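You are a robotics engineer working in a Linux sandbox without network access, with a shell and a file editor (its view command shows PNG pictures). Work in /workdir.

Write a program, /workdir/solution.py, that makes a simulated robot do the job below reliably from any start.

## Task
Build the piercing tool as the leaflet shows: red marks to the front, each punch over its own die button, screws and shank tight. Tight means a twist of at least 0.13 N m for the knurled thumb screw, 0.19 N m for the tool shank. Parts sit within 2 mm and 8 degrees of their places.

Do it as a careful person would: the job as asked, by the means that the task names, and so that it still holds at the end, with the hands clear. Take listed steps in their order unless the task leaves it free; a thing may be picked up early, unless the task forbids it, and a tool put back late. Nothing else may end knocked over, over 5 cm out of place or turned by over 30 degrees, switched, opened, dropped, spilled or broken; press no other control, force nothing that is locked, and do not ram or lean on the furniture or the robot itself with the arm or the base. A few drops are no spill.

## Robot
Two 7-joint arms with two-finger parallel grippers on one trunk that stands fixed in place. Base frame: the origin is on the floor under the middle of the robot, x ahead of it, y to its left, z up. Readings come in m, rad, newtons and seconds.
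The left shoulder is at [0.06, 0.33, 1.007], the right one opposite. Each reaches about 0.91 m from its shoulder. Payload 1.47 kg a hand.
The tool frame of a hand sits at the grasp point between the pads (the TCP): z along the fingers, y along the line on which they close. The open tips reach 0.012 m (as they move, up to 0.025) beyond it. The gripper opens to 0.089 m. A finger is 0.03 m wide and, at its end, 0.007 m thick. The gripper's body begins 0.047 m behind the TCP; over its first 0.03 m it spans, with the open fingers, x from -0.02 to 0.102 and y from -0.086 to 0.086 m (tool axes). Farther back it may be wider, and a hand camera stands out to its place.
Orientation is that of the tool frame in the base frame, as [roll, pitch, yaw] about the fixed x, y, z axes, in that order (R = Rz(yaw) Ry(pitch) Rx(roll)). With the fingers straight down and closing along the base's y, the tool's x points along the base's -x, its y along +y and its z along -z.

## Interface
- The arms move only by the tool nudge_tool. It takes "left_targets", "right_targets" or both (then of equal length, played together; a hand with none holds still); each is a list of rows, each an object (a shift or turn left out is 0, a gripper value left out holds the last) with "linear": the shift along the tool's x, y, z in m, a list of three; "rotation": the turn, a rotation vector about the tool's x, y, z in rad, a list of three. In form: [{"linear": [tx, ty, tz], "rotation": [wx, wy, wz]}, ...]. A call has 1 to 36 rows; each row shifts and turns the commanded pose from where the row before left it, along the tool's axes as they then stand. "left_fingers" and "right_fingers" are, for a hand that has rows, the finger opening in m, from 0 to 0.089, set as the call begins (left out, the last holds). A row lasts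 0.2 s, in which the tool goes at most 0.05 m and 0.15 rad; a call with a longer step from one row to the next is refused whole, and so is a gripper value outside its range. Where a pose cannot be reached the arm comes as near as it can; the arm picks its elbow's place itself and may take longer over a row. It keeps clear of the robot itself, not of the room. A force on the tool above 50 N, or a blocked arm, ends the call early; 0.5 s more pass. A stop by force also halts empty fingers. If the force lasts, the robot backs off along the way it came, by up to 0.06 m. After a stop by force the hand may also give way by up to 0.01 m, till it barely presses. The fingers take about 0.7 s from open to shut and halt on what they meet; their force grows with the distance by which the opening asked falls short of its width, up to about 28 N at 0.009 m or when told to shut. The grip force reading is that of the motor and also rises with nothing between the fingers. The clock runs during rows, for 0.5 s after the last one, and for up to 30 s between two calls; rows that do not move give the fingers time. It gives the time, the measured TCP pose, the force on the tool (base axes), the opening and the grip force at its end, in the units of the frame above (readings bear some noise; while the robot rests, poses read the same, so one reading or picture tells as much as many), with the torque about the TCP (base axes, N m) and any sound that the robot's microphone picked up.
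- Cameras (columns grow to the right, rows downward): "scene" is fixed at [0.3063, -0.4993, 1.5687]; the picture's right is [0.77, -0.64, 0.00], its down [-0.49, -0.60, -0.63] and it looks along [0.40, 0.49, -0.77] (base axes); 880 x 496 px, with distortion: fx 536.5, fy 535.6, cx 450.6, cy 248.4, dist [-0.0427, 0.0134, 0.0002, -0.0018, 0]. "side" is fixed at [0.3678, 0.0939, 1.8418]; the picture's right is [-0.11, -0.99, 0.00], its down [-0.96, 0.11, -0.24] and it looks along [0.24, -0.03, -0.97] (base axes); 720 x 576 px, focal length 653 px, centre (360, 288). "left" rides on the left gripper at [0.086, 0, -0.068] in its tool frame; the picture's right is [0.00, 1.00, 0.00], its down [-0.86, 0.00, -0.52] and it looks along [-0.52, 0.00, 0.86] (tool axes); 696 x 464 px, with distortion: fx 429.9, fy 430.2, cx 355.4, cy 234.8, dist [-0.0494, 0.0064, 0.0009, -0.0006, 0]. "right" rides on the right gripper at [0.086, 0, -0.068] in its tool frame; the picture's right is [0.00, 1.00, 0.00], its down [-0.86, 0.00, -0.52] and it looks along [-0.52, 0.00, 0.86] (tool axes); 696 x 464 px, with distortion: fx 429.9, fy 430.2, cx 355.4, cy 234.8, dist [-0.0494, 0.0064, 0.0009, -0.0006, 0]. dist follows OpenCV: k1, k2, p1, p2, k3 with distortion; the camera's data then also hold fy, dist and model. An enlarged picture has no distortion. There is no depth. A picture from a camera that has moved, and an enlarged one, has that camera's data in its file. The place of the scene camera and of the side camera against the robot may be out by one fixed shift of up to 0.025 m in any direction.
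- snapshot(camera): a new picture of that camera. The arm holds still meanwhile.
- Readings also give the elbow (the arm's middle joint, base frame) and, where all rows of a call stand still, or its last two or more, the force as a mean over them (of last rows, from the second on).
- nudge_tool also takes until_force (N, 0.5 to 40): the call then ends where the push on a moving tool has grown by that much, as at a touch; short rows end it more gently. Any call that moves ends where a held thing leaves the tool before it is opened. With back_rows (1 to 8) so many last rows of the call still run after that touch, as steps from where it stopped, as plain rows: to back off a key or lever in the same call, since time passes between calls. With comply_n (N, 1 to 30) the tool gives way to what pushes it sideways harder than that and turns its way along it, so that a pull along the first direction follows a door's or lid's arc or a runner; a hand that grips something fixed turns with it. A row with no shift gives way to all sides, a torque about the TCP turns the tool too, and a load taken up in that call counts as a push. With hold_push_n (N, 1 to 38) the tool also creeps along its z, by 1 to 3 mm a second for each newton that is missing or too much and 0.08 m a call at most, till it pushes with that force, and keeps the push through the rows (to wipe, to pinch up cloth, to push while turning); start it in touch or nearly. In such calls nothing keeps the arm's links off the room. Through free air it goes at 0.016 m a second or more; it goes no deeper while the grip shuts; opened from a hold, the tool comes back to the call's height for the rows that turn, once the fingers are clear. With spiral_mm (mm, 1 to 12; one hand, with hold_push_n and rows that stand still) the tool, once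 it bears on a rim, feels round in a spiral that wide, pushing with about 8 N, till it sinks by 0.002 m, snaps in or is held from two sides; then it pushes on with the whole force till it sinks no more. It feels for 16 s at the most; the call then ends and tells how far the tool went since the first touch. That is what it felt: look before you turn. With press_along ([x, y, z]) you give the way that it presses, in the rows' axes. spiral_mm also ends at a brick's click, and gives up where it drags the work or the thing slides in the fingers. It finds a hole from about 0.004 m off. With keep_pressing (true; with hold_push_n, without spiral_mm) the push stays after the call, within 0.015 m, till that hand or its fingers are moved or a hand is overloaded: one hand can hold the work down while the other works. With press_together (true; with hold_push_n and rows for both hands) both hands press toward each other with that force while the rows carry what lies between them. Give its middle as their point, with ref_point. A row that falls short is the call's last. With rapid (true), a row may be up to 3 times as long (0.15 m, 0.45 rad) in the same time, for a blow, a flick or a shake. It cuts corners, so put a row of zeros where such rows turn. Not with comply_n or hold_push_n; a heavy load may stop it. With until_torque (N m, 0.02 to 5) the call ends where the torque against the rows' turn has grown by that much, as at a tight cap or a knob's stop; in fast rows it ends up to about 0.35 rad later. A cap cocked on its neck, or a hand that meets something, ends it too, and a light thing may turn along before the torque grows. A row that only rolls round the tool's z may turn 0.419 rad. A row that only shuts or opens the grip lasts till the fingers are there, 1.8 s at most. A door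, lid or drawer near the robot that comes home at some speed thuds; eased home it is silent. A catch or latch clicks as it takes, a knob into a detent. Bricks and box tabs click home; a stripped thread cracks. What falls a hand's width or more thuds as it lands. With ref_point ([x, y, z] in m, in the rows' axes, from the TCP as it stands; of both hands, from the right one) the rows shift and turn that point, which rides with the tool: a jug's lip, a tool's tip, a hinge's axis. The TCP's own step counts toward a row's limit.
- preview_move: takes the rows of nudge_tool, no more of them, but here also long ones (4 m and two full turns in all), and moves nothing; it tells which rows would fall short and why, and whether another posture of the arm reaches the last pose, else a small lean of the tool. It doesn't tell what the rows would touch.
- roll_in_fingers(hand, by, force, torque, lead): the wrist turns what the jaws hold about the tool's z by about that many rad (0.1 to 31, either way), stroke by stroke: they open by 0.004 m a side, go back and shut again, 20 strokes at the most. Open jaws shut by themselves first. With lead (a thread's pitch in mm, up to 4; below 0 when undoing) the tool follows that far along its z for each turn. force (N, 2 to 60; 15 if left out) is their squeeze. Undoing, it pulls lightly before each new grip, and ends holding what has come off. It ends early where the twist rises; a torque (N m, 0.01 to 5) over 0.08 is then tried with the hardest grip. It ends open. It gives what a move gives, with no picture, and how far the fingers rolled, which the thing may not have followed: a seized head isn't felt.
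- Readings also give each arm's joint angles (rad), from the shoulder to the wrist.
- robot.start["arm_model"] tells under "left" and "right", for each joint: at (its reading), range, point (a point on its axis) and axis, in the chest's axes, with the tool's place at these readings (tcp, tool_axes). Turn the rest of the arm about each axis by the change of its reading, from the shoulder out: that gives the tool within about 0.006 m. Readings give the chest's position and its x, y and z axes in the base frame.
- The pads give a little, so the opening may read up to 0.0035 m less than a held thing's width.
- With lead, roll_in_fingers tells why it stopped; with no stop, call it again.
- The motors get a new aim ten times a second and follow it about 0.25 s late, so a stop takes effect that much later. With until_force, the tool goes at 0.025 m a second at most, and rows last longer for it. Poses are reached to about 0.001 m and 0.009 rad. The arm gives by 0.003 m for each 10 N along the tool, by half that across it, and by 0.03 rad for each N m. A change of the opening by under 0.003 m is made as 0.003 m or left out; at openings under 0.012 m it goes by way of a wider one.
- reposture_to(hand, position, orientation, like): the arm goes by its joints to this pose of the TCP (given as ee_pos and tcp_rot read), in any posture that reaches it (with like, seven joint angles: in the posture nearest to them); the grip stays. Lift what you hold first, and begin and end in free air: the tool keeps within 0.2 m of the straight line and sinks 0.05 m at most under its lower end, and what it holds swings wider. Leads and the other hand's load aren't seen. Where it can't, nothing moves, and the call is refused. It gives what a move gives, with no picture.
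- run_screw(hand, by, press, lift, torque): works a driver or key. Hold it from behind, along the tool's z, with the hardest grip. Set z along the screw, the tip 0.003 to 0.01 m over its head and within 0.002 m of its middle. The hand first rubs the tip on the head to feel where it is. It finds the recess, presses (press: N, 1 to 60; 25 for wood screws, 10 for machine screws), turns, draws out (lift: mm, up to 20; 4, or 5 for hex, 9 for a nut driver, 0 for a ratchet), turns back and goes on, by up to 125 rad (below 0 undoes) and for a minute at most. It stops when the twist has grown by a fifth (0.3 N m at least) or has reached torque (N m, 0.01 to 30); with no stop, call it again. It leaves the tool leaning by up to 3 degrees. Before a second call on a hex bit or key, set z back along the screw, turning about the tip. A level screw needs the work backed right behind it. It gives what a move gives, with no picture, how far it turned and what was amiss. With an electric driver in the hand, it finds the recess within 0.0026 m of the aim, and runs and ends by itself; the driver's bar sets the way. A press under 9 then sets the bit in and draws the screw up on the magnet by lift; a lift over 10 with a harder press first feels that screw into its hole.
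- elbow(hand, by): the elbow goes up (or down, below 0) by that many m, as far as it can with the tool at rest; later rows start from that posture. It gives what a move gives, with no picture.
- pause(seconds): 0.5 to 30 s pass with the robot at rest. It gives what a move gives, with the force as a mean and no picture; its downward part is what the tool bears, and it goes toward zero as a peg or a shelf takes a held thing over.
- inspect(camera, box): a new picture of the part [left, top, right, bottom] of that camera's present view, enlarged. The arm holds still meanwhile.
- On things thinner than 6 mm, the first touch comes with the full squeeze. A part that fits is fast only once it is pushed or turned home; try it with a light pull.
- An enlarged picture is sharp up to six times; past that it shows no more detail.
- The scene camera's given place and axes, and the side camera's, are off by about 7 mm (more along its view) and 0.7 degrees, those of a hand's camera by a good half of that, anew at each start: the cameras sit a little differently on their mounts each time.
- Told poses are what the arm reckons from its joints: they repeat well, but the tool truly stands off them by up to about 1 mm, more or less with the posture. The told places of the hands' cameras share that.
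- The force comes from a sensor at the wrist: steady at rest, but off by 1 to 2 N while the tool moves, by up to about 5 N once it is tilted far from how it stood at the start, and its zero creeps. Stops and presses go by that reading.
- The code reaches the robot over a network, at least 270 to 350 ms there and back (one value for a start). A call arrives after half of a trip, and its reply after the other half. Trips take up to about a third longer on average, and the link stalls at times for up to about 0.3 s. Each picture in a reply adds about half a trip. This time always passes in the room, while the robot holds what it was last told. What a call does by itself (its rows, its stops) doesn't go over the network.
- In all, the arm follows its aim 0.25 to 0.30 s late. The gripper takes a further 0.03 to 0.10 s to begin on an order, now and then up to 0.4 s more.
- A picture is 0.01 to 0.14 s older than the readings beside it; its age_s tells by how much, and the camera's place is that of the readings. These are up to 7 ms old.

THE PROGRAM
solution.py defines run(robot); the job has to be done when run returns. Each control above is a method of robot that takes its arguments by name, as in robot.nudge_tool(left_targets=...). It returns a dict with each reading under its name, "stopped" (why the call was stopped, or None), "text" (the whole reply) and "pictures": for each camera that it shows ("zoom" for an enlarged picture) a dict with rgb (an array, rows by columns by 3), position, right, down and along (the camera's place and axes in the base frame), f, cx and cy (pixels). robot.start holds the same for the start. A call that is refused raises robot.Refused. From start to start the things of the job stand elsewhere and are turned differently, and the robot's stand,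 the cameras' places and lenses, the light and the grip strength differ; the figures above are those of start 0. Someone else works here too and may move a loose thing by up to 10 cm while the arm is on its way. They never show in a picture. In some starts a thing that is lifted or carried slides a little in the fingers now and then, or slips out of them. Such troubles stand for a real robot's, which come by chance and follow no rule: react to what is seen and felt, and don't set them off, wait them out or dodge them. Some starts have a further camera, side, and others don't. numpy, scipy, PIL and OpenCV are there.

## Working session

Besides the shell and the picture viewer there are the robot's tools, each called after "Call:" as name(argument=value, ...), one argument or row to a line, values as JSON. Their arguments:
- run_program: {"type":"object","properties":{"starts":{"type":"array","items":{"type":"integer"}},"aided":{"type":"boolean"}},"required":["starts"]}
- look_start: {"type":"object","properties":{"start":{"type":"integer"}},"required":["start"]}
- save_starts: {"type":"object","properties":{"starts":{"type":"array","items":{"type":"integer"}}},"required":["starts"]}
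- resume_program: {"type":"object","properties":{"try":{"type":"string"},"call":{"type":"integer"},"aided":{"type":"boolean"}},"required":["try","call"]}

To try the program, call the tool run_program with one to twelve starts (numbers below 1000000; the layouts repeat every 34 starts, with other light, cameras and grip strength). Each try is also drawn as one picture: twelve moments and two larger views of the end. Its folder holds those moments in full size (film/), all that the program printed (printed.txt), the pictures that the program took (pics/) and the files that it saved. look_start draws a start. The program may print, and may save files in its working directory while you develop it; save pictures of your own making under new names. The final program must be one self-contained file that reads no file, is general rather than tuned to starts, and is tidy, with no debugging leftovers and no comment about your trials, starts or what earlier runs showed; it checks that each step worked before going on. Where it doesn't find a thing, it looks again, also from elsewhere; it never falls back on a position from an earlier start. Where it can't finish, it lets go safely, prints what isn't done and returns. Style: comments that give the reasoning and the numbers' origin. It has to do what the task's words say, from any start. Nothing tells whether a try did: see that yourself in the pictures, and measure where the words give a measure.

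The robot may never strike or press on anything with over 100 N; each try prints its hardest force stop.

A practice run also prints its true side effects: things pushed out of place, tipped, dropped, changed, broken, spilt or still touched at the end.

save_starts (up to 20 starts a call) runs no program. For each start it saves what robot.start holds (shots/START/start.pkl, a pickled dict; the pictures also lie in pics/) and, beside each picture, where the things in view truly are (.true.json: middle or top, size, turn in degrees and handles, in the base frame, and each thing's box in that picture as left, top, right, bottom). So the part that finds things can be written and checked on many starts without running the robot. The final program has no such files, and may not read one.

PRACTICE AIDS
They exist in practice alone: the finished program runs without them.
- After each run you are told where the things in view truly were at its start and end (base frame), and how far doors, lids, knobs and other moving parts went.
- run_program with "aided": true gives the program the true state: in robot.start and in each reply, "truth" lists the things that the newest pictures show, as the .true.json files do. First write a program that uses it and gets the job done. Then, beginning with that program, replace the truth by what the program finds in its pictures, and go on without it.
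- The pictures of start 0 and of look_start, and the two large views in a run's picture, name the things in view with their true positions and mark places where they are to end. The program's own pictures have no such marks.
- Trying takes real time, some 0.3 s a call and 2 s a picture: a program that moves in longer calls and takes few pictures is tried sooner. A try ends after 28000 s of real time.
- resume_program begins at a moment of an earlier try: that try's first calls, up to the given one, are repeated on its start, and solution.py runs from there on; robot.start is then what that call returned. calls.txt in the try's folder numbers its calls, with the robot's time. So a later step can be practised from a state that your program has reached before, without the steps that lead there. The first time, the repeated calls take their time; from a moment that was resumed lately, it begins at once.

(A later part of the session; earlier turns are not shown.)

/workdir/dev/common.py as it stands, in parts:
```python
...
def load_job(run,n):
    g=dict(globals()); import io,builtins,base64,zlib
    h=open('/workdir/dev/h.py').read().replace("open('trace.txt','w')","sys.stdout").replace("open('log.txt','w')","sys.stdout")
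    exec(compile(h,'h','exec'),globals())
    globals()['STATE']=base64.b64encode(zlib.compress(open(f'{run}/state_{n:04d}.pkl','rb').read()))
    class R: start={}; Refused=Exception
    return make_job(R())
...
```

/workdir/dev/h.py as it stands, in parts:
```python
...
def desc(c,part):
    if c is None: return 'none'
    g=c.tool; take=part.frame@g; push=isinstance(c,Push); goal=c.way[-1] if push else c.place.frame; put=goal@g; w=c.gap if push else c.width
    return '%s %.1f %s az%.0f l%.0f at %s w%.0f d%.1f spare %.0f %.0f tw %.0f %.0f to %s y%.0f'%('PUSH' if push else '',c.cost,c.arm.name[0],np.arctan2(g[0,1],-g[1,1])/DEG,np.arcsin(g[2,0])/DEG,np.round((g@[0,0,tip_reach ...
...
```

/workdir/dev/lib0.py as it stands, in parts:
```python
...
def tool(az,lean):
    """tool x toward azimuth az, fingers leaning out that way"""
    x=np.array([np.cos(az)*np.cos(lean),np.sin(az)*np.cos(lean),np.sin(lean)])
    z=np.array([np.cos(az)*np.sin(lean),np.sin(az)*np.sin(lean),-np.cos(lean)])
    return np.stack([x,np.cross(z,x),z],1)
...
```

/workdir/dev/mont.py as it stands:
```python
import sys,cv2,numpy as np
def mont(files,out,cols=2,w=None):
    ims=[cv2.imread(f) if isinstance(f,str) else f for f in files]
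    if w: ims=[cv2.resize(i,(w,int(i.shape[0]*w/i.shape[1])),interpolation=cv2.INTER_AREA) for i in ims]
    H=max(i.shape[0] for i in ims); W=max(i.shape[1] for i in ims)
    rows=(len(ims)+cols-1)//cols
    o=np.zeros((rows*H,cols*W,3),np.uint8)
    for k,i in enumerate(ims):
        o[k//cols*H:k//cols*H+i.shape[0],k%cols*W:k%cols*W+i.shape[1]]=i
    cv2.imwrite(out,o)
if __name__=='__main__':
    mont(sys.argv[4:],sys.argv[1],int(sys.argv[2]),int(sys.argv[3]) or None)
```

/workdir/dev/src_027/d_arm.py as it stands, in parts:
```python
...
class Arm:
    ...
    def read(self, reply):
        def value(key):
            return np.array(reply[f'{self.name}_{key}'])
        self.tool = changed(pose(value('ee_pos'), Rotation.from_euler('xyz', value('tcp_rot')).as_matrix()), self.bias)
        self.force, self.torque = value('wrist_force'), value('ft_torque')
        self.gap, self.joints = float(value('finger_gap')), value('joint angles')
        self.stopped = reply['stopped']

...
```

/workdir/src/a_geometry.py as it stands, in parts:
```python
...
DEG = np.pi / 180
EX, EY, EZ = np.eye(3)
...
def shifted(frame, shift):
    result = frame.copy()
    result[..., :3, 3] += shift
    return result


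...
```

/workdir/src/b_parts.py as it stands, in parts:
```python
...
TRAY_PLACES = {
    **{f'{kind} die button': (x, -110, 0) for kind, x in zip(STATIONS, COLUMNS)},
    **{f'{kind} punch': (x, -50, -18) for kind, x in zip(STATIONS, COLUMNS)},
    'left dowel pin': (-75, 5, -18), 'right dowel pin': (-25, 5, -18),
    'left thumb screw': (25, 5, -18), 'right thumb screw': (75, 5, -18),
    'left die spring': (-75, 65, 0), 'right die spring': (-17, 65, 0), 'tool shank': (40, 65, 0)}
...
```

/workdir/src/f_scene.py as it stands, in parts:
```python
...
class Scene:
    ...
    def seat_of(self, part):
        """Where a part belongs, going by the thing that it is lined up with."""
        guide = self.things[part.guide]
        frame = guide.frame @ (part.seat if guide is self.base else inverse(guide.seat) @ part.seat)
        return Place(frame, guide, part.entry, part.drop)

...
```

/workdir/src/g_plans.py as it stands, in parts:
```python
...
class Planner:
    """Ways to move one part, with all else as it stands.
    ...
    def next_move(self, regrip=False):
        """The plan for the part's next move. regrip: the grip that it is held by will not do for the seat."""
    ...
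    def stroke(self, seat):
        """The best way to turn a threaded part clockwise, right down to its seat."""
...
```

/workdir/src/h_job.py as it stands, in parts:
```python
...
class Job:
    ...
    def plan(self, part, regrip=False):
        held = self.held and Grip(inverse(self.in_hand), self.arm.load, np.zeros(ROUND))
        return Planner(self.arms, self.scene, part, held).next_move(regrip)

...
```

```bash
cd /workdir && cat src/h_job.py
```

```text
# ---------------------------------------------------------------- the job
# Spots (x, and y toward the arm's own side) from whose pictures each arm maps its part of the table.
MAP_SPOTS = {'left': [(0.64, 0.38), (0.82, 0.38), (0.84, 0.10), (0.63, 0.10)],
             'right': [(0.64, 0.24), (0.82, 0.20), (0.72, 0.02)]}


def centred(in_hand, shape):
    """A part's pose in the hand once the pads have closed: between them, and upright to their line."""
    up, middle = in_hand[:3, 2], carry(in_hand, shape.middle)
    in_hand = turned_about(in_hand, middle, np.cross(up, unit(up * [1, 0, 1])))
    return shifted(in_hand, -EY * in_hand[1, 3])


class Job:
    def __init__(self, robot):
        self.robot, self.scene = robot, Scene()
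        self.arms = self.left, self.right = Arm(robot, 'left'), Arm(robot, 'right')
        # arm: the one at work. held: the part that it holds, and in_hand: that part's pose in its tool frame.
        self.arm, self.held, self.in_hand = self.right, None, None
        # How much has gone wrong with the present part.
        self.troubles = 0

    # ---- getting about

    def hand_and_load(self, *gaps, slide=0.0):
        points = [hand_points(*gaps)]
        if self.held:
            points += [carry(self.in_hand, self.held.shape.skin - EZ * share * slide) for share in (0, 1)]
        return np.vstack(points)

    def travel(self, arm, goal, fingers=None):
        """Take a hand, and what it holds, over everything to a safe height above goal."""
        other = self.right if arm is self.left else self.left
        parking = goal is arm.park
        if not other.parked and not parking:
            self.travel(other, other.park)
        # There is room under a load for it to slide down in the fingers.
        points = self.hand_and_load(arm.gap, fingers or arm.gap, slide=SLIDE)
        skyline, self.arm = self.scene.skyline(self.held), arm
        goal = shifted(goal, EZ * max(0, skyline.rise(goal, points, 12) + 12 * MM))
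        path = arm.route(goal, skyline, points)
        if path is None:
            # Sort the arm's posture out where there is room to swing, and set out from there.
            note('no route', arm.joints, fs(goal))
            arm.follow(arm.path_over(arm.park, skyline, points))
            arm.straighten(arm.park)
            path = arm.route(goal, skyline, points)
            if path is None:
                raise Trouble(f'the {arm.name} hand has no way to get there')
        arm.parked = False
        # A small error in the aim's turn grows with the way, so a second move may be needed.
        if not arm.follow(path, fingers=fingers) and apart(arm.tool, goal)[0] > (20 if parking else 2) * MM:
            arm.move(goal)
        if arm.stopped or apart(arm.tool, goal)[0] > (20 if parking else 4) * MM:
            raise Trouble(f'the {arm.name} hand did not get where it should ({arm.stopped})')
        arm.parked = parking

    def withdraw(self, arm, clear_of):
        """Draw an empty hand up along its pads, that far, and on till it is above everything."""
        up = EZ - arm.tool[2, 1] * arm.tool[:3, 1]
        clear = shifted(arm.aim, up * clear_of)
        high = shifted(clear, EZ * max(0, self.scene.skyline().rise(clear, hand_points(OPEN), 12) + 5 * MM))
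        arm.follow(arm.path(arm.aim, clear, 0.5) + arm.path(clear, high) + [high])

    def view_from(self, arm, target, distance, swing=0, lean=31):
        """Point an empty hand's camera at target, leaning more if the reach asks for it."""
        for lean in range(lean, 80, 3):
            goal = arm.viewpoint(target, distance, swing * DEG, lean * DEG)
            if arm.spare_reach(goal) > 20 * MM:
                break
        self.travel(arm, goal, OPEN)

    # ---- taking stock

    def overlook(self, arm, x, y):
        target = np.array([x, y, self.scene.table])
        self.view_from(arm, target, 0.38, -arm.bearing(target) / DEG, 38 if x > 0.75 else 31)
        return arm.look()

    def survey(self):
        """Map the table with both hand cameras, and find out on the way just how these are mounted."""
        scene, views = self.scene, []
        for arm in (self.right, self.left):
            arm.straighten(arm.park)
            arm.parked = True
        for arm in self.arms:
            wide = [self.overlook(arm, x, y * arm.side) for x, y in MAP_SPOTS[arm.name]]
            further = [(0.72, 0), (0.72, 0.2), (0.72, -0.15)]
            while scene.base.frame is None and not scene.find_base(wide):
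                if not further:
                    raise Trouble('the base was not found')
                wide.append(self.overlook(arm, *further.pop(0)))
            close = []
            for x, y, swing, lean in ((60, 0, 35, 31), (0, 25, 0, 55), (-60, 0, -30, 31), (0, -35, 0, 12)):
                target = carry(scene.base.frame, np.array([x * arm.side, y, 0]) * MM)
                self.view_from(arm, target, 0.27, swing * arm.side, lean)
                close.append(arm.look())
            arm.trim(wide + close)
            scene.base.frame = calibrate(close + wide[-1:], scene.base.frame)
            views += wide
        scene.table = scene.base.frame[2, 3] - BASE_HEIGHT * MM
        scene.find_plates(views, [part for part in scene.parts if part.is_plate])
        scene.find_tray(views)
        scene.find_fixtures(views)

    def find(self, part):
        """Look for a part: first where it was last known to be, then farther and farther from there."""
        scene = self.scene
        last = (scene.base if part.frame is None else part).middle[:2]
        spots = [np.array([x, y * arm.side]) for arm in self.arms for x, y in MAP_SPOTS[arm.name] + [(0.6, 0.45)]]
        for spot in [last] + sorted(spots, key=lambda spot: np.linalg.norm(spot - last)):
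            arm = min(self.arms, key=lambda arm: np.linalg.norm(spot - arm.shoulder[:2]) - 0.04 * (arm is self.arm))
            self.view_from(arm, np.r_[spot, scene.table], 0.33)
            view = arm.look()
            note('wide', spot, view=view)
            if part.on_tray:
                scene.find_tray([view])
            suspects, closer = scene.suspects(view, part), []
            while suspects and suspects[0][0] > 0.3 and len(closer) < 6:
                here = carry(suspects[0][1], part.shape.middle)
                near = [np.linalg.norm(carry(frame, part.shape.middle) - here) < 15 * MM for _, frame in suspects]
                zoom = arm.look(carry(suspects[0][1], part.shape.hull), 20 * MM)
                closer.append(scene.rate([zoom], part, [match[1] for match in compress(suspects, near)], SEARCH[2:])[0])
                note('suspect', round(suspects[0][0], 2), round(closer[-1][0], 2), fs(closer[-1][1]), view=zoom, shape=part.shape, frame=closer[-1][1], hidden=scene.solids(part))
                suspects = list(compress(suspects, np.logical_not(near)))
            for score, frame in sorted(closer, key=lambda match: -match[0])[:2]:
                if score > 0.45 and self.make_sure(part, frame):
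                    return
        part.frame = None
        raise Trouble('it was not found')

    def make_sure(self, part, frame):
        """Look at a suspect closely from two sides, and tell which way up and round it lies."""
        scene, middle, views = self.scene, carry(frame, part.shape.middle), []
        arm = min(self.arms, key=lambda arm: np.linalg.norm(middle - arm.shoulder) - 0.04 * (arm is self.arm))
        for swing, lean in ((-45, 52), (45, 52), (0, 25)):
            self.view_from(arm, middle, 0.25 if part.is_plate else 0.2, swing, lean)
            views.append(arm.look(carry(frame, part.shape.hull), 15 * MM))
        guesses = [frame]
        if not part.is_plate:
            guesses = [turned_about(frame, middle, flip * frame[:3, 0]) @ at_mm(yaw=roll * DEG)
                       for flip in (0, np.pi) for roll in np.arange(0, 360 / part.turns, 15)]
        score, frame = scene.rate(views, part, guesses, SEARCH[2:] + (0.2,))[0]
        for view in views: note('sure', round(score, 2), fs(frame), view=view, shape=part.shape, frame=frame, hidden=scene.solids(part))
        if score < 0.45:
            return False
        if not part.is_plate:
            # Its height is better known from what it rests on.
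            rise = scene.relief(part).rise(frame, part.shape.skin, 0)
            frame = shifted(frame, EZ * rise * (abs(rise) < 2.5 * MM))
        part.fallen |= tilt_of(frame) > 30 * DEG
        if part.on_tray and part.frame is not None and apart(frame, part.frame)[0] > 4 * MM:
            part.on_tray = False
        part.frame = frame
        return True

    # ---- taking a part

    def rise_over(self, part, tool, gap):
        """How far a hand must rise from that pose to be well clear of the part."""
        top = carry(part.frame, part.shape.hull)[:, 2].max()
        return max(top - carry(tool, hand_points(gap))[:, 2].min(), 0) + 12 * MM

    def sight(self, part, arm, slack):
        """Measure a part that should be where it was last seen, to within slack."""
        hidden = self.scene.solids(part)
        view = arm.look(carry(part.frame, part.shape.hull), 12 * MM)
        doubt = (3 * MM,) * 3 + (2 * DEG,) * 3 if part.is_plate else (
            3 * MM, 3 * MM, 0.7 * MM, 0.3 * DEG, 0.3 * DEG, 2 * DEG)
        doubt = spread_about(part.frame, part.shape.middle, doubt)
        frame = fit([view], part.shape, part.frame, SEARCH[2:] + (0.2,), doubt, hidden).frame
        score = likeness([view], part.shape, frame, hidden, 0.1)
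        note('seen', ds(part.frame, frame), round(score, 2), view=view, shape=part.shape, frame=frame, hidden=hidden)
        # A part in plain view scores 0.7 to 0.9. After a search it is known to be there, however it is lit.
        if score < (0.25 if self.troubles else 0.45) or apart(part.frame, frame)[0] > slack:
            raise Trouble('it is not where it was')
        part.frame = frame

    def reach_for(self, part, arm, tool, gap):
        """Bring the open hand to that pose in the part's frame, with two looks on the way down."""
        self.travel(arm, part.frame @ tool, OPEN)
        self.sight(part, arm, 8 * MM)
        # The pads keep their distance from a tilted part if they come down in their own plane.
        goal = part.frame @ tool
        up = EZ - goal[2, 1] * goal[:3, 1]
        rise = up / up[2] * self.rise_over(part, goal, gap)
        arm.set_fingers(gap)
        arm.move(shifted(goal, rise), 0.6)
        self.sight(part, arm, 5 * MM)
        goal = part.frame @ tool
        near = shifted(goal, 0.8 * rise)
        if arm.follow([near] + arm.path(near, goal) + [goal], until_force=8) and apart(arm.tool, goal)[0] > 3 * MM:
            raise Trouble('something is in the way of the fingers')
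        note('down', ds(goal, arm.tool), arm.force, arm.stopped and arm.stopped[:20])

    def take(self, part, plan):
        arm = plan.arm
        self.reach_for(part, arm, plan.tool, plan.width + 2 * ROOM)
        in_hand = centred(inverse(arm.tool) @ part.frame, part.shape)
        arm.set_fingers(0)
        note('shut', arm.force, arm.gap)
        if abs(arm.gap - plan.width) > 2.5 * MM:
            raise Trouble('the fingers did not close on it as they should')
        arm.load, self.held, self.in_hand, part.on_tray = arm.gap, part, in_hand, False
        if arm.lift(25 * MM, until_force=25):
            raise Trouble('it is caught on something')

    def let_go(self, arm, frame):
        """Open the fingers a little, leaving the part at frame, and draw the hand up."""
        part, width = self.held, arm.load
        arm.load, self.held, part.frame = None, None, frame
        # Openings under 12 mm would go by way of a wider one.
        arm.set_fingers(max(width + 2 * RELEASE, 13 * MM))
        self.withdraw(arm, self.rise_over(part, arm.tool, width))

    def measure_held(self, arm, view):
        """Find the held part in a picture. It may have slid down between the pads, or swung about them."""
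        part, hidden = self.held, self.scene.solids(self.held)
        was = view.tool @ self.in_hand
        pinch = carry(view.tool, EZ * (tip_reach(arm.gap) - 4 * MM))
        doubt = spread_in(self.in_hand, (1 * MM, 0.5 * MM, 1 * MM, 0.3 * DEG, 2 * DEG, 0.5 * DEG))

        def merit(found):
            """A change has to show plainly, all the more if it is not straight down."""
            shift = carry(found.frame, part.shape.middle) - carry(was, part.shape.middle)
            changed_ = np.linalg.norm(shift) > 1.7 * MM or apart(was, found.frame)[1] > 3 * DEG
            return found.support - 0.07 * changed_ - min(40 * np.hypot(*shift[:2]), 0.1)
        starts = [(slide, 0, SEARCH[4:]) for slide in np.arange(0, SLIDE + 3 * MM, 3 * MM)]
        starts += product((0, 6 * MM, 12 * MM), np.array([0, -7, 7, -15, 15]) * DEG, [SEARCH[1:]])
        found = max((fit([view], part.shape, shifted(turned_about(was, pinch, swing * view.tool[:3, 1]), -EZ * slide),
                         blurs + (0.2,), doubt, hidden) for slide, swing, blurs in starts), key=merit)
        note('held', ds(was, found.frame), round(found.support, 2), view=view, shape=part.shape, frame=found.frame, hidden=hidden)
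        if found.support < 0.3:
            raise Trouble('it cannot be made out between the fingers')
        part.frame, self.in_hand = found.frame, inverse(view.tool) @ found.frame

    # ---- moving it to a better place

    def set_down(self, part, plan):
        arm, place = plan.arm, plan.place.frame
        self.travel(arm, place @ inverse(self.in_hand))
        with suppress(Trouble):
            self.measure_held(arm, arm.look(carry(arm.tool @ self.in_hand, part.shape.hull), 25 * MM))
        goal = place @ inverse(self.in_hand)
        arm.move(shifted(goal, EZ * 30 * MM), 0.6)
        end = plan.drop if plan.drop > 0.5 * MM else -5 * MM
        heights = [*np.arange(26, 8, -4) * MM, *np.arange(8 * MM, end, -MM), end, end]
        arm.follow([shifted(goal, EZ * height) for height in heights], until_force=10)
        rest = arm.tool @ self.in_hand
        note('set down', ds(place, rest), arm.force, arm.stopped and arm.stopped[:20])
        self.let_go(arm, shifted(rest, EZ * (place[2, 3] - rest[2, 3])))
        if rest[2, 3] > place[2, 3] + plan.drop + 4 * MM:
            raise Trouble('it came to rest on something')

    def push(self, part, plan):
        arm = plan.arm
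        self.reach_for(part, arm, plan.tool, plan.gap)
        start = inverse(plan.way[0]) @ part.frame @ plan.tool
        path = [step for one, other in zip(plan.way, plan.way[1:]) for step in arm.path(one @ start, other @ start)]
        arm.follow(path + path[-1:], until_force=25)
        note('pushed', arm.force, arm.stopped)
        part.frame = arm.tool @ inverse(plan.tool)
        # Back off before rising, so that the tips do not lift its edge.
        arm.move(shifted(arm.aim, 0.5 * (plan.way[-2] @ start - plan.way[-1] @ start)[:3, 3]), until_force=10)
        self.withdraw(arm, self.rise_over(part, arm.tool, plan.gap))
        self.find(part)

    # ---- putting it in

    def line_up(self, part, plan):
        """Measure the held part and its guide in one picture; returns where its place then is."""
        arm, (goal, guide, entry, _) = plan.arm, plan.place
        mouth = carry(shifted(goal, EZ * entry), part.shape.hull * [1, 1, 0])
        view = arm.look(np.vstack([carry(arm.tool @ self.in_hand, part.shape.hull), mouth]), 22 * MM)
        self.measure_held(arm, view)
        if np.any(apart(self.in_hand, inverse(plan.tool)) > (4 * MM, 5 * DEG)):
            raise Trouble('it has moved in the fingers')
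        doubt = (1.5 * MM, 1.5 * MM, 0.7 * MM, 1e-4, 1e-4, 0.3 * DEG)
        found = fit([view], guide.shape, guide.frame, SEARCH[3:] + (0.2,), doubt, self.scene.solids(guide))
        note('guide', ds(guide.frame, found.frame), round(found.support, 2), view=view, shape=guide.shape, frame=found.frame, hidden=self.scene.solids(guide))
        return found.frame @ inverse(guide.frame) @ goal if found.support > 0.4 else goal

    def insert(self, part, plan):
        arm, entry, relief = plan.arm, plan.place.entry, self.scene.relief(part)

        def height():
            return (arm.tool @ self.in_hand)[2, 3] - goal[2, 3]

        def hover(offset=pose()):
            tool = shifted(goal @ offset, EZ * (entry + 3 * MM)) @ inverse(self.in_hand)
            arm.settle(tool, carry(self.in_hand, part.leading), 0.3 * MM,
                       lambda aside: relief.rise(aside, self.hand_and_load(arm.gap), 2) < 0)
        self.travel(arm, shifted(plan.place.frame, EZ * entry) @ inverse(self.in_hand))
        goal = self.line_up(part, plan)
        arm.move(shifted(goal, EZ * (entry + 10 * MM)) @ inverse(self.in_hand), 0.6)
        # The chamfers catch within about 1 mm. If two measured tries fail, try in a ring round
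        # the spot; a profile that has fallen is tried a little turned, too.
        offsets = [at_mm(yaw=yaw * DEG) for yaw in (6, -6, 12, -12, 18, -18) if part.fallen and part.turns < ROUND]
        offsets += [pose(turn(bearing * DEG * EZ) @ EX * 1.4 * MM) for bearing in range(0, 360, 60)]
        for offset in [None, None] + offsets:
            if offset is None:
                hover()
                goal = self.line_up(part, plan)
                miss = carry(arm.tool @ self.in_hand, part.leading) - carry(goal, part.leading)
                note('miss', ds(goal, arm.tool @ self.in_hand))
                if np.hypot(*miss[:, :2].T).max() > 0.45 * MM:
                    hover()
            else:
                hover(offset)
            # Slowly where it may meet something: at the mouth and at the bottom.
            end, heights = plan.drop if plan.drop > 0.5 * MM else -2 * MM, [height()]
            while heights[-1] > end:
                slow = heights[-1] > entry - 3 * MM or heights[-1] < end + 6 * MM
                heights.append(max(end, heights[-1] - (1.3 if slow else 4) * MM))
            arm.follow([shifted(arm.aim, EZ * (h - heights[0])) for h in heights[1:] + [end]], until_force=12)
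            note('went to', ds(goal, arm.tool @ self.in_hand), arm.force, arm.stopped and arm.stopped[:20])
            if height() < max(plan.drop + 2 * MM, entry - 8 * MM):
                break
            arm.lift(entry + 3 * MM - height())
        else:
            raise Trouble('it does not go in')
        self.let_go(arm, plan.place.frame)

    def height_of(self, part, arm, heights):
        """Which of these heights above its frame a picture shows a part at, more exactly; None if at none."""
        hidden = self.scene.solids(part)
        view = arm.look(carry(part.frame, part.shape.hull), 15 * MM + max(heights) / 3)
        doubt = (0.7 * MM, 0.7 * MM, 2 * MM, 0.3 * DEG, 0.3 * DEG, DEG)
        fits = [fit([view], part.shape, shifted(part.frame, EZ * height), SEARCH[3:] + (0.2,), doubt, hidden)
                for height in heights]
        # A picture from above tells heights poorly, so another than the expected one has to show plainly.
        found = max(fits, key=lambda found: found.support + 0.1 * (found is fits[0]))
        shift, score = (found.frame - part.frame)[:3, 3], likeness([view], part.shape, found.frame, hidden, 0.1)
        note('placed', ds(part.frame, found.frame), round(score, 2), [round(f.support, 2) for f in fits[:5]], view=view, shape=part.shape, frame=found.frame, hidden=hidden)
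        return shift[2] if score > 0.4 and np.hypot(*shift[:2]) < 2.5 * MM else None

    def check_seated(self, part, arm):
        height = self.height_of(part, arm, np.arange(0, part.entry, 4 * MM))
        if height is None or height > 2.5 * MM:
            raise Trouble('it is not seen in its seat')

    def tighten(self, part):
        """Run a threaded part down in strokes, till the wrist feels more than the twist asked for."""
        seat = shifted(self.scene.seat_of(part).frame, -EZ * part.thread)
        stroke = Planner(self.arms, self.scene, part).stroke(seat)
        arm, gap, snug = stroke.arm, stroke.width + 2 * ROOM, False
        note('strokes', stroke.cost, arm.name, stroke.angle / DEG, np.arcsin(stroke.tool[2, 0]) / DEG, stroke.tool[:3, 3] * 1e3)
        part.frame = pose(part.frame[:3, 3], seat[:3, :3])
        self.reach_for(part, arm, stroke.tool, gap)

        def swing(start, end, pace=1.0):
            """Poses between two angles, clockwise from the start of a stroke."""
            angles = start + (end - start) * np.r_[eased(abs(end - start) / 0.145 / pace), 1]
            return [pose(part.frame[:3, 3], turn(-angle * EZ) @ seat[:3, :3]) @ stroke.tool for angle in angles]

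        def load():
            return np.r_[arm.force, (arm.torque + np.cross(arm.tool[:3, 3] - part.frame[:3, 3], arm.force))[2]]
        # The threads are about five turns long.
        for count in range(int(9 * 2 * np.pi / stroke.angle)):
            arm.set_fingers(0)
            if abs(arm.gap - stroke.width) > 2.5 * MM:
                raise Trouble('the fingers did not close on it as they should')
            # A stop by torque swings the hand back a little, so the last stroke is short and has none.
            if snug:
                stop = arm.follow(swing(0, 15 * DEG, 0.4))
            else:
                stop = arm.follow(swing(0, stroke.angle), until_torque=part.twist + 0.15)
            angle = np.pi / 2 - wrap(yaw_of(arm.tool @ inverse(seat @ stroke.tool)) + np.pi / 2)
            # The sensor's zero wanders, so only the change on letting go counts.
            held = load()
            arm.set_fingers(gap)
            *pull, twist = held - load()
            note('stroke %d turned %.0f twist %.3f' % (count, angle / DEG, twist), np.array(pull), part.frame[:3, 3] * 1e3, stop and stop[:50])
            # The pull shows where the axis truly is: the arm gives 0.15 mm for each newton.
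            part.frame = shifted(part.frame, np.multiply(pull, (0.07 * MM, 0.07 * MM, 0)))
            if snug and twist > 1.2 * part.twist and part.frame[2, 3] < seat[2, 3] + 2 * MM:
                self.withdraw(arm, self.rise_over(part, arm.tool, gap))
                return
            snug = bool(stop) or twist > 0.6 * part.twist
            arm.follow(swing(angle, 0))
            if snug or count % 3 == 2:
                part.frame = shifted(part.frame, EZ * (self.height_of(part, arm, [0]) or 0))
                part.frame[2, 3] = max(part.frame[2, 3], seat[2, 3])
                arm.follow(swing(0, 0))
        raise Trouble('it does not get tight')

    # ---- the whole

    def plan(self, part, regrip=False):
        held = self.held and Grip(inverse(self.in_hand), self.arm.load, np.zeros(ROUND))
        return Planner(self.arms, self.scene, part, held).next_move(regrip)

    def advance(self, part):
        """Make the next move with a part."""
        if not part.seated:
            # A grip that has failed twice is changed.
            plan = self.plan(part, regrip=self.troubles % 3 == 2)
            note(part.name, desc(plan, part))
            if isinstance(plan, Push):
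                return self.push(part, plan)
            if not self.held:
                self.take(part, plan)
            if plan.place.guide is None:
                return self.set_down(part, plan)
            self.insert(part, plan)
            if plan.place.guide.name != part.guide:
                return
            self.check_seated(part, plan.arm)
            part.seated = True
        if part.twist:
            self.tighten(part)
        part.done = True

    def take_stock(self, part):
        """After trouble: see whether the part is still in the hand, and else where it is."""
        arm = self.arm
        if self.held:
            part.frame, arm.load = arm.tool @ self.in_hand, None
            arm.set_fingers(0)
            if arm.gap > 5 * MM:
                arm.load = arm.gap
                return
            self.held = None
        if not arm.parked:
            arm.set_fingers(max(arm.gap + 2 * RELEASE, 13 * MM))
            self.withdraw(arm, 30 * MM)
        self.find(part)
        part.seated = self.scene.is_seated(part)
        if part.seated:
            seat = self.scene.seat_of(part).frame
            part.frame = shifted(seat, EZ * np.clip(part.frame[2, 3] - seat[2, 3], -part.thread, 0))

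    def fit_part(self, part):
        self.troubles, unsure = 0, part.frame is None
        for _ in range(16):
            try:
                if unsure:
                    self.take_stock(part)
                unsure = False
                self.advance(part)
            except (Trouble, self.robot.Refused) as trouble:
                print(f'{part.name}: {trouble}')
                note('TROUBLE', part.name, trouble)
                self.troubles, unsure = self.troubles + 1, True
            if part.done or self.troubles > 7:
                break
        return part.done

    def stand_clear(self):
        """Put down what is still held and take the hands away."""
        if self.held:
            with suppress(Trouble, self.robot.Refused):
                plan = self.plan(self.held, regrip=True)
                (self.insert if plan.place.guide else self.set_down)(self.held, plan)
        with suppress(Trouble, self.robot.Refused):
            self.travel(self.arm, self.arm.park)


def run(robot):
    job = Job(robot)
    try:
        job.survey()
        # Each step rests on those before it, so the first that fails ends the work.
        all(job.fit_part(part) for part in job.scene.parts)
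    except (Trouble, robot.Refused) as trouble:
        print(f'Stopped: {trouble}')
    job.stand_clear()
    undone = [part.name for part in job.scene.parts if not part.done]
    print('Not done: ' + ', '.join(undone) if undone else 'The piercing tool is built.')
```

```bash
cd /workdir && cat dev/h.py dev/e5.py dev/m20.py dev/build.sh dev/state.sh dev/common.py
```

```text
# ---- development harness
import pickle,time,base64,zlib,traceback
np.set_printoptions(precision=2,suppress=True,linewidth=200)
def fs(f): return 'None' if f is None else '%s yaw %.2f tilt %.2f'%(np.round(f[:3,3]*1e3,1),yaw_of(f)/DEG,tilt_of(f)/DEG)
def ds(a,b):
    d=difference(a,b); return '%s %s'%(np.round(d[:3]*1e3,2),np.round(d[3:]/DEG,2))
def desc(c,part):
    if c is None: return 'none'
    g=c.tool; take=part.frame@g; push=isinstance(c,Push); goal=c.way[-1] if push else c.place.frame; put=goal@g; w=c.gap if push else c.width
    return '%s %.1f %s az%.0f l%.0f at %s w%.0f d%.1f spare %.0f %.0f tw %.0f %.0f to %s y%.0f'%('PUSH' if push else '',c.cost,c.arm.name[0],np.arctan2(g[0,1],-g[1,1])/DEG,np.arcsin(g[2,0])/DEG,np.round((g@[0,0,tip_reach(w),1])[:3]*1e3).astype(int),w*1e3,0 if push else c.drop*1e3,c.arm.spare_reach(take)*1e3,c.arm.spare_reach(put)*1e3,c.arm.twist(take)/DEG,c.arm.twist(put)/DEG,np.round(goal[:3,3]*1e3).astype(int),wrap(yaw_of(goal)/DEG+90,360))
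class Proxy:
    def __init__(s,robot,n=0): s.r=robot; s.n=n; s.start=robot.start; s.Refused=robot.Refused; s.last=robot.start; s.truth={}
    def __getattr__(s,k):
        f=getattr(s.r,k)
        def call(**kw):
            s.n+=1; r=f(**kw); s.last=r
            h=kw.get('hand') or ('left' if 'left_targets' in kw else 'right' if 'right_targets' in kw else None)
            if h:
                t=' | '.join(l for l in r['text'].split('\n') if not l.startswith(('left_','right_','time','chest','truth')) and 'joints allow' not in l)[:260]
                print(s.n,r['time'],k[:5],h[0],len(kw.get(h+'_targets',[])),{a:b for a,b in kw.items() if not a.endswith('targets') and a not in('position','orientation','like','hand')},np.round(np.array(r[h+'_ee_pos'])*1e3,1),np.array(r[h+'_joint angles']),'F',np.array(r[h+'_wrist_force']),'T',np.array(r[h+'_ft_torque']),'gap',r[h+'_finger_gap'],t,file=TRACE,flush=True)
            for t in r.get('truth') or []: s.truth[t['name']]=t
            return r
        return call
DEV={}; TRACE=open('trace.txt','w')
LOG=open('log.txt','w')
def note(*a,view=None,shape=None,frame=None,hidden=()):
    r=DEV['r']; print(r.n,*a,file=LOG,flush=True)
    if view is not None:
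        im=view.rgb[...,::-1].astype(np.uint8).copy()
        if shape is not None:
            pts,ac,f,w,_=measure_edges(view,shape,frame,0.3*MM,list(hidden)+view.fingers)
            for p,ww in zip(view.project(pts),w):
                cv2.circle(im,(int(p[0]*16),int(p[1]*16)),16,(0,int(255*min(1,ww*2)),int(255*max(0,1-ww*2))),-1,cv2.LINE_AA,4)
        cv2.putText(im,'%d %s'%(r.n,a[0]),(4,18),0,0.6,(0,255,255),2)
        cv2.imwrite('n%04d_%s.jpg'%(r.n,a[0].split()[0]),im)
def snapshot_state(job):
    st={'things':{n:{k:v for k,v in vars(t).items() if k not in ('shape','grips','side_grips','thread','name','seat','guide','entry','drop','turns','twist','leading')} for n,t in job.scene.things.items()},
        'scene':{k:v for k,v in vars(job.scene).items() if k not in('things','parts','base')},
        'arms':[{k:v for k,v in vars(a).items() if k not in('robot','wide_view')} for a in job.arms],
        'pics':[{'f':a.wide_view.focal[0],'fy':a.wide_view.focal[1],'cx':a.wide_view.centre[0]+.5,'cy':a.wide_view.centre[1]+.5,'dist':a.wide_view.lens} for a in job.arms],
        'job':{k:v for k,v in vars(job).items() if k not in('robot','scene','arms','left','right','held','arm')},'arm':job.arm.name,
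        'held':job.held and job.held.name,'n':job.robot.n}
    pickle.dump(st,open('state_%04d.pkl'%job.robot.n,'wb'))
def make_job(robot):
    if 'STATE' not in globals():
        DEV['r']=Proxy(robot); return Job(DEV['r'])
    st=pickle.loads(zlib.decompress(base64.b64decode(STATE))); r=DEV['r']=Proxy(robot,st['n'])
    job=Job.__new__(Job); job.robot=r; job.scene=Scene(); vars(job.scene).update(st['scene']); vars(job).update(st['job'])
    for n,d in st['things'].items(): vars(job.scene.things[n]).update(d)
    job.arms=[]
    for d,p in zip(st['arms'],st['pics']):
        a=Arm.__new__(Arm); a.bias=np.zeros(6); a.load=None; vars(a).update(d); a.robot=r; p['rgb']=np.zeros((a.size[1],a.size[0],3)); a.wide_view=View(p,a.tool,a.mount,a.gap); job.arms.append(a)
    job.left,job.right=job.arms; job.arm=job.left if st.get('arm')=='left' else job.right; job.troubles=0; job.held=job.scene.things.get(st['held']); return job
_look=Arm.look
VIEWS=[]
def look(self,*a,**k):
    v=_look(self,*a,**k)
    VIEWS.append(dict(n=self.robot.n,arm=self.name,tool=v.tool,mount=self.mount.copy(),told=self.told_mount,gap=v.gap,in_hand=DEV['job'].in_hand if 'job' in DEV else None,held=DEV['job'].held and DEV['job'].held.name,focal=v.focal,centre=v.centre,lens=v.lens,
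        things={n:None if t.frame is None else t.frame.copy() for n,t in DEV['job'].scene.things.items()} if 'job' in DEV else None))
    return v
Arm.look=look
def guarded(body):
    def run(robot):
        job=DEV['job']=make_job(robot)
        try: body(job)
        except Exception: note(traceback.format_exc()); print(traceback.format_exc()[-600:])
        pickle.dump(VIEWS,open('views.pkl','wb')); note('END')
    return run
@guarded
def run(job):
    if job.scene.base.frame is None:
        job.survey()
        for th in job.scene.things.values():
            if th.name not in TRAY_PLACES: note(th.name,fs(th.frame))
        for a in job.arms: note(a.name,ds(a.told_mount,a.mount))
    for part in job.scene.parts:
        if part.done: continue
        snapshot_state(job)
        if not job.fit_part(part): break
    snapshot_state(job); job.stand_clear(); print('undone',[p.name for p in job.scene.parts if not p.done][:2])
exec(open('/workdir/dev/common.py').read())
def dry(job,only=None):
    sc=job.scene
    for part in sc.parts:
        if only is None or part.name not in TRAY_PLACES:
          if part.frame is None: print(part.name,'NOT FOUND')
          else:
            for k in range(5):
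                t=time.time()
                try: plan,seat=Planner(job.arms,sc,part).next_move()
                except Trouble as e: print('  ',part.name,'!!!',e); break
                if only is None or k or not seat or plan.cost>6: print('  ',part.name[:12],desc(plan,part),'%.1fs'%(time.time()-t))
                if seat: break
                part.frame=plan.way[-1] if isinstance(plan,Push) else plan.goal
        part.frame=sc.seat_of(part); part.seated=True
        if part.twist and only is None:
            s=Planner(job.arms,sc,part).stroke(); print('      stroke %.1f %s %.0f lean %.0f'%(s.cost,s.arm.name,s.angle/DEG,np.arcsin(s.tool[2,0])/DEG))
if __name__=='__main__':
    for r in sys.argv[2:]:
        f=sorted(glob.glob(r+'/state_*.pkl'))[0]; print(r); dry(load_job(r,int(f[-8:-4])),None if sys.argv[1]=='all' else 1)
#!/bin/bash
# usage: build.sh [extra files]; concatenates the sources into solution.py
cd /workdir; cat src/[a-z]_*.py "$@" > solution.py; python3 -m py_compile solution.py && rm -rf __pycache__; date
#!/bin/bash
# usage: state.sh RUN N  -> dev/st.py
cd /workdir; python3 -c "
import sys,zlib,base64
print('STATE=',base64.b64encode(zlib.compress(open('$1/state_%04d.pkl'%$2,'rb').read())))" > dev/st.py
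import sys,glob,pickle,json,os,time
src=''.join(open(f).read() for f in sorted(glob.glob('/workdir/src/[a-z]_*.py')))
exec(compile(src,'solution_src','exec'))
sys.path.insert(0,'/workdir/dev')
from mont import mont
np.set_printoptions(precision=3,suppress=True,linewidth=160)
def campose(p):
    u,_,vt=np.linalg.svd(np.stack([p['right'],p['down'],p['along']],1)); return pose(p['position'],u@vt)
def draw(view,items,scale=1):
    im=view.rgb[...,::-1].astype(np.uint8).copy()
    if scale!=1: im=cv2.resize(im,None,fx=scale,fy=scale,interpolation=cv2.INTER_CUBIC)
    for it in items:
        shape,frame=it[:2]; hid=it[2] if len(it)>2 else ()
        pts,ac,f,w,_=measure_edges(view,shape,frame,0.4*MM,list(hid)+(view.fingers if shape is not PADS else []))
        if len(pts)==0: continue
        for p,ww in zip(view.project(pts),w):
            q=((p+0.5)*scale-0.5)*16
            cv2.circle(im,(int(q[0]),int(q[1])),14,(0,int(255*min(1,ww*2)),int(255*max(0,1-ww*2))),-1,cv2.LINE_AA,4)
    return im
def loadpics(run):
    out=[]
    for f in sorted(glob.glob(run+'/pics/*.png')):
        p=json.load(open(f[:-4]+'.json')); p['rgb']=cv2.imread(f)[...,::-1].copy(); p['file']=os.path.basename(f); out.append(p)
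    return out
def asview(d):
    v=View.__new__(View); v.__dict__.update(d); return v
def rectify(v,frame,xr,yr,ppm=4,grid=10,gamma=1):
    xs=np.arange(xr[0],xr[1],1/ppm); ys=np.arange(yr[1],yr[0],-1/ppm)
    X,Y=np.meshgrid(xs,ys); P=carry(frame,np.stack([X,Y,0*X],-1)*MM)
    im=(255*(sample(v.rgb,v.project(P))/255)**gamma)[...,::-1].astype(np.uint8).copy(); o=im.copy()
    for x in range(int(np.ceil(xr[0]/grid))*grid,int(xr[1]),grid):
        u=int((x-xr[0])*ppm); cv2.line(o,(u,0),(u,9999),(0,255,255) if x else (0,0,255),1)
    for y in range(int(np.ceil(yr[0]/grid))*grid,int(yr[1]),grid):
        u=int((yr[1]-y)*ppm); cv2.line(o,(0,u),(9999,u),(0,255,255) if y else (0,0,255),1)
    im=cv2.addWeighted(im,0.78,o,0.22,0)
    for x in range(int(np.ceil(xr[0]/grid/2))*grid*2,int(xr[1]),2*grid): cv2.putText(im,str(x),(int((x-xr[0])*ppm),12),0,0.4,(0,0,255),1)
    for y in range(int(np.ceil(yr[0]/grid/2))*grid*2,int(yr[1]),2*grid): cv2.putText(im,str(y),(0,int((yr[1]-y)*ppm)),0,0.4,(0,0,255),1)
    return im
def loadlog(run):
    log,truth=pickle.load(open(run+'/log.pkl','rb')); out=[]; mounts={}
    for name,tag,d in log:
        v=asview(d); v.rgb=v.rgb.astype(np.float32); v.tone=np.log(cv2.GaussianBlur(v.rgb,(0,0),0.8)+25); v.fingers=[q.moved(v.tool) for q in finger_solids(v.gap)]
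        v.told=v.mount.copy(); v.mount=mounts.setdefault(name,v.mount.copy()); v.arm=name; v.tag=tag; out.append(v)
    return out,truth
def fs(f): return '%s yaw %.2f tilt %.2f'%(np.round(f[:3,3]*1e3,1),yaw_of(f)/DEG,tilt_of(f)/DEG)
def ds(a,b):
    d=inverse(a)@b; return '%s %s'%(np.round(d[:3,3]*1e3,2),np.round(turn_vector(d[:3,:3])/DEG,2))
def load_job(run,n):
    g=dict(globals()); import io,builtins,base64,zlib
    h=open('/workdir/dev/h.py').read().replace("open('trace.txt','w')","sys.stdout").replace("open('log.txt','w')","sys.stdout")
    exec(compile(h,'h','exec'),globals())
    globals()['STATE']=base64.b64encode(zlib.compress(open(f'{run}/state_{n:04d}.pkl','rb').read()))
    class R: start={}; Refused=Exception
    return make_job(R())
def loadviews(run):
    """Views of a harness run by call number, with .things (frames known at that time)."""
    vs=pickle.load(open(run+'/views.pkl','rb')); files=sorted(glob.glob(run+'/pics/*.png'),key=lambda f:int(os.path.basename(f).split('_')[0]))
    files=[f for f in files if not os.path.basename(f).startswith('000')][-len(vs):]
    class L(dict):
        def __getitem__(s,n):
            d,f=dict.__getitem__(s,n); p=json.load(open(f[:-4]+'.json')); p['rgb']=cv2.imread(f)[...,::-1].copy()
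            v=View(p,d['tool'],d['mount'],d['gap']); v.things=d['things']; v.arm=d['arm']; assert abs(v.focal[0]-d['focal'][0])<1,(f,n); return v
    return L({d['n']:(d,f) for d,f in zip(vs,files)})
```

```bash
cd /workdir && cat > dev/m20.py <<'E'
exec(open('/workdir/dev/common.py').read())
def dry(job,only=None):
    sc=job.scene
    for part in sc.parts:
        if part.done: continue
        if only is None or part.name not in TRAY_PLACES:
          if part.frame is None: print(part.name,'NOT FOUND')
          else:
            for k in range(5):
                t=time.time()
                try: plan=Planner(job.arms,sc,part).next_move()
                except Trouble as e: print('  ',part.name,'!!!',e); break
                seat=not isinstance(plan,Push) and plan.place.guide and plan.place.guide.name==part.guide
                if only is None or k or not seat or plan.cost>6: print('  ',part.name[:12],desc(plan,part),'%.1fs'%(time.time()-t))
                if seat: break
                part.frame=plan.way[-1] if isinstance(plan,Push) else plan.place.frame
        part.frame=sc.seat_of(part).frame; part.seated=True; part.on_tray=False
        if part.twist:
            seat=shifted(part.frame,-EZ*part.thread)
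            if only is None:
                s=Planner(job.arms,sc,part).stroke(seat); print('      stroke %.1f %s %.0f lean %.0f'%(s.cost,s.arm.name,s.angle/DEG,np.arcsin(s.tool[2,0])/DEG))
            part.frame=seat
if __name__=='__main__':
    for r in sys.argv[2:]:
        f=sorted(glob.glob(r+'/state_*.pkl'))[0]; print(r); dry(load_job(r,int(f[-8:-4])),None if sys.argv[1]=='all' else 1)
E
ls runs | tail -12; ls runs/018_start2/*.pkl; time python3 dev/m20.py all runs/018_start2
```

```text
016_start2
017_start2
018_start2
019_start2
020_start2
021_start2
022_start2
023_start2
024_start2
025_start2
026_start2
027_start2
runs/018_start2/state_0033.pkl
runs/018_start2/views.pkl
runs/018_start2
   left dowel p  0.2 r az120 l20 at [ 0  0 30] w8 d0.0 spare 124 70 tw -4 2 to [692  60 749] y-0 0.2s
   right dowel   1.5 l az60 l40 at [ 1  2 35] w8 d0.0 spare 32 116 tw 5 21 to [730 -20 749] y-10 0.2s
   packing plat  5.7 l az180 l-20 at [5 0 1] w56 d5.3 spare 191 39 tw -97 -107 to [711  29 761] y-0 0.2s
   die plate  4.0 l az180 l-20 at [4 0 7] w56 d0.4 spare 115 40 tw -95 -108 to [711  29 767] y-0 0.2s
   round die bu  4.1 r az130 l40 at [-5  6 16] w17 d8.3 spare 277 103 tw -15 -14 to [711  72 767] y-0 0.1s
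   square die b  3.8 l az90 l30 at [ 0  9 14] w17 d8.3 spare 81 122 tw -41 -31 to [711  49 767] y-0 0.2s
   oblong die b  1.8 l az50 l30 at [ 6  7 14] w17 d8.3 spare 71 112 tw 8 19 to [711   9 767] y-0 0.2s
   triangular d  4.2 l az50 l40 at [ 5  6 16] w17 d8.6 spare 70 130 tw 4 21 to [711 -14 767] y-0 0.2s
   stripper pla  4.0 l az0 l20 at [-2  0  6] w56 d0.9 spare 31 41 tw 86 73 to [711  29 780] y-0 0.2s
   left thumb s  0.3 r az120 l25 at [-1  2 43] w20 d0.0 spare 178 54 tw -14 0 to [730  60 761] y-0 0.2s
      stroke 13.0 left 70 lean 10
   right thumb   0.1 r az100 l15 at [ 0  0 41] w20 d0.0 spare 156 76 tw 5 20 to [692  -2 761] y-0 0.2s
      stroke 7.0 left 120 lean 30
   left die spr  1.6 r az130 l25 at [ 0  0 38] w26 d0.3 spare 85 48 tw -19 -8 to [711 107 761] y-0 0.1s
   right die sp  0.8 r az150 l20 at [ 0  0 29] w26 d0.2 spare 71 85 tw -46 -43 to [711 -49 761] y-0 0.1s
   punch holder  6.9 l az-90 l30 at [ 0 -1 22] w10 d0.0 spare 41 163 tw -29 66 to [686 240 739] y120 3.0s
   punch holder  0.3 l az20 l15 at [ 0  0 18] w10 d0.0 spare 126 50 tw -64 49 to [711  29 817] y-0 0.1s
   round punch  1.7 l az60 l25 at [ 3  4 46] w16 d5.3 spare 57 54 tw 5 76 to [711  72 785] y-60 0.1s
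   square punch  3.4 l az30 l40 at [ 6  3 50] w16 d15.5 spare 58 134 tw 46 52 to [711  49 785] y-0 0.2s
   oblong punch  3.4 r az180 l45 at [-7  0 51] w16 d5.8 spare 164 55 tw -90 -79 to [711   9 785] y-0 0.2s
   triangular p  1.9 r az170 l25 at [-7  1 49] w16 d2.6 spare 180 54 tw -74 -61 to [711 -14 785] y-0 0.1s
   backing plat  0.9 l az0 l25 at [5 0 2] w36 d0.0 spare 222 42 tw 76 72 to [711  29 837] y-0 0.1s
   tool shank  0.1 r az120 l15 at [ 0  0 16] w25 d0.0 spare 88 41 tw -16 -1 to [711  29 851] y-0 0.1s
      stroke 5.7 left 130 lean 25
real	0m7.938s
user	0m7.479s
sys	0m1.107s
```

```bash
cd /workdir && dev/build.sh dev/h.py dev/e5.py
```

```text
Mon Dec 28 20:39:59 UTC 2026
```

Call:
run_program(
  starts=[1,3],
  aided=true,
)

```text
start 1: the program ran to its end; ended at 697 s after 289 calls; force stops 0; side effects: none; picture: runs/028_start1/film.png
truly, at the start (base frame, m): packing plate middle [0.606, 0.338, 0.761], turned -82.0 degrees; die plate middle [0.716, 0.183, 0.751], turned -15.0 degrees; stripper plate middle [0.692, 0.391, 0.764], turned 72.0 degrees; punch holder middle [0.86, 0.43, 0.773], turned -91.0 degrees; backing plate middle [0.592, 0.109, 0.762], turned -79.0 degrees; round die button middle [0.585, -0.17, 0.77], turned -94.0 degrees; round punch middle [0.644, -0.174, 0.772], turned -94.0 degrees; square die button middle [0.581, -0.22, 0.77], turned -94.0 degrees; square punch middle [0.64, -0.224, 0.772], turned -94.0 degrees; oblong die button middle [0.577, -0.27, 0.77], turned -94.0 degrees; oblong punch middle [0.636, -0.274, 0.772], turned -94.0 degrees; triangular die button middle [0.574, -0.319, 0.77], turned -94.0 degrees; triangular punch middle [0.633, -0.324, 0.772], turned -94.0 degrees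; dowel pin middle [0.699, -0.178, 0.769], turned -94.0 degrees; die spring middle [0.758, -0.183, 0.792], turned -94.0 degrees; dowel pin middle [0.695, -0.228, 0.769], turned -94.0 degrees
truly, at the end (base frame, m): packing plate middle [0.711, 0.03, 0.765], turned -90.0 degrees; die plate middle [0.711, 0.029, 0.774], turned -90.0 degrees; stripper plate middle [0.692, 0.391, 0.764], turned 72.0 degrees; punch holder middle [0.86, 0.43, 0.773], turned -91.0 degrees; backing plate middle [0.592, 0.109, 0.762], turned -79.0 degrees; round die button middle [0.713, 0.072, 0.774], turned -79.0 degrees; round punch middle [0.644, -0.174, 0.772], turned -94.0 degrees; square die button middle [0.581, -0.22, 0.77], turned -94.0 degrees; square punch middle [0.64, -0.224, 0.772], turned -94.0 degrees; oblong die button middle [0.577, -0.27, 0.77], turned -94.0 degrees; oblong punch middle [0.636, -0.274, 0.772], turned -94.0 degrees; triangular die button middle [0.574, -0.319, 0.77], turned -94.0 degrees; triangular punch middle [0.633, -0.324, 0.772], turned -94.0 degrees; dowel pin middle [0.692, 0.06, 0.774], turned -89.0 degrees; die spring middle [0.758, -0.183, 0.792], turned -94.0 degrees; dowel pin middle [0.73, -0.02, 0.774], turned -89.0 degrees
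packing plate: the left hand did not get where it should (stopped in row 12 (left hand): the arm was blocked (forearm on something outside); the commanded pose is now the measured one)
round die button: it is not seen in its seat
round die button: no hand can get at it
round die button: no hand can get at it
round die button: no hand can get at it
round die button: no hand can get at it
round die button: the left hand has no way to get there
round die button: no hand can get at it
round die button: no hand can get at it
undone ['round die button', 'square die button']

start 3: the program ran to its end; ended at 3486 s after 1651 calls; force stops 0; side effects: none; picture: runs/028_start3/film.png
truly, at the start (base frame, m): packing plate middle [0.551, 0.335, 0.761], turned -86.0 degrees; die plate middle [0.637, 0.34, 0.764], turned -86.0 degrees; stripper plate middle [0.784, 0.365, 0.764], turned 118.0 degrees; punch holder middle [0.771, 0.212, 0.757], turned 15.0 degrees; backing plate middle [0.572, 0.155, 0.762], turned -124.0 degrees; round die button middle [0.566, -0.137, 0.77], turned -96.0 degrees; round punch middle [0.625, -0.144, 0.772], turned -96.0 degrees; square die button middle [0.561, -0.187, 0.77], turned -96.0 degrees; square punch middle [0.619, -0.193, 0.772], turned -96.0 degrees; oblong die button middle [0.555, -0.237, 0.77], turned -96.0 degrees; oblong punch middle [0.614, -0.243, 0.772], turned -96.0 degrees; triangular die button middle [0.55, -0.286, 0.77], turned -96.0 degrees; triangular punch middle [0.609, -0.293, 0.772], turned -96.0 degrees; dowel pin middle [0.679, -0.15, 0.769], turned -96.0 degrees; die spring middle [0.739, -0.156, 0.792], turned -96.0 degrees; dowel pin middle [0.674, -0.199, 0.769], turned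 -96.0 degrees
truly, at the end (base frame, m): packing plate middle [0.711, 0.03, 0.765], turned -90.0 degrees; die plate middle [0.712, 0.03, 0.774], turned -90.0 degrees; stripper plate middle [0.712, 0.031, 0.787], turned -90.0 degrees; punch holder middle [0.711, 0.03, 0.835], turned -90.0 degrees; backing plate middle [0.711, 0.03, 0.842], turned -90.0 degrees; round die button middle [0.713, 0.073, 0.774], turned -83.0 degrees; round punch middle [0.712, 0.073, 0.812], turned -134.0 degrees; square die button middle [0.713, 0.05, 0.774], turned -92.0 degrees; square punch middle [0.711, 0.05, 0.812], turned -90.0 degrees; oblong die button middle [0.713, 0.01, 0.774], turned -96.0 degrees; oblong punch middle [0.711, 0.01, 0.812], turned -90.0 degrees; triangular die button middle [0.712, -0.013, 0.774], turned -96.0 degrees; triangular punch middle [0.711, -0.013, 0.812], turned -91.0 degrees; dowel pin middle [0.693, 0.061, 0.774], turned -101.0 degrees; die spring middle [0.711, 0.107, 0.79], turned -108.0 degrees; dowel pin middle [0.73, -0.019, 0.773], turned -124.0 degrees
packing plate: it slipped out of the fingers
packing plate: the left hand did not get where it should (stopped in row 10 (left hand): the arm was blocked (forearm on something outside); the commanded pose is now the measured one)
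die plate: it has moved in the fingers
round die button: it is not seen in its seat
round die button: no hand can get at it
round die button: the left hand has no way to get there
square die button: it is not seen in its seat
square die button: no hand can get at it
triangular die button: it is not seen in its seat
triangular die button: no hand can get at it
triangular die button: no hand can get at it
left thumb screw: it does not get tight
right thumb screw: it does not get tight
right thumb screw: it does not get tight
right thumb screw: it does not get tight
oblong punch: the left hand did not get where it should (stopped in row 8 (left hand): the arm was blocked; the commanded pose is now the measured one)
oblong punch: it slipped out of the fingers
undone []
```

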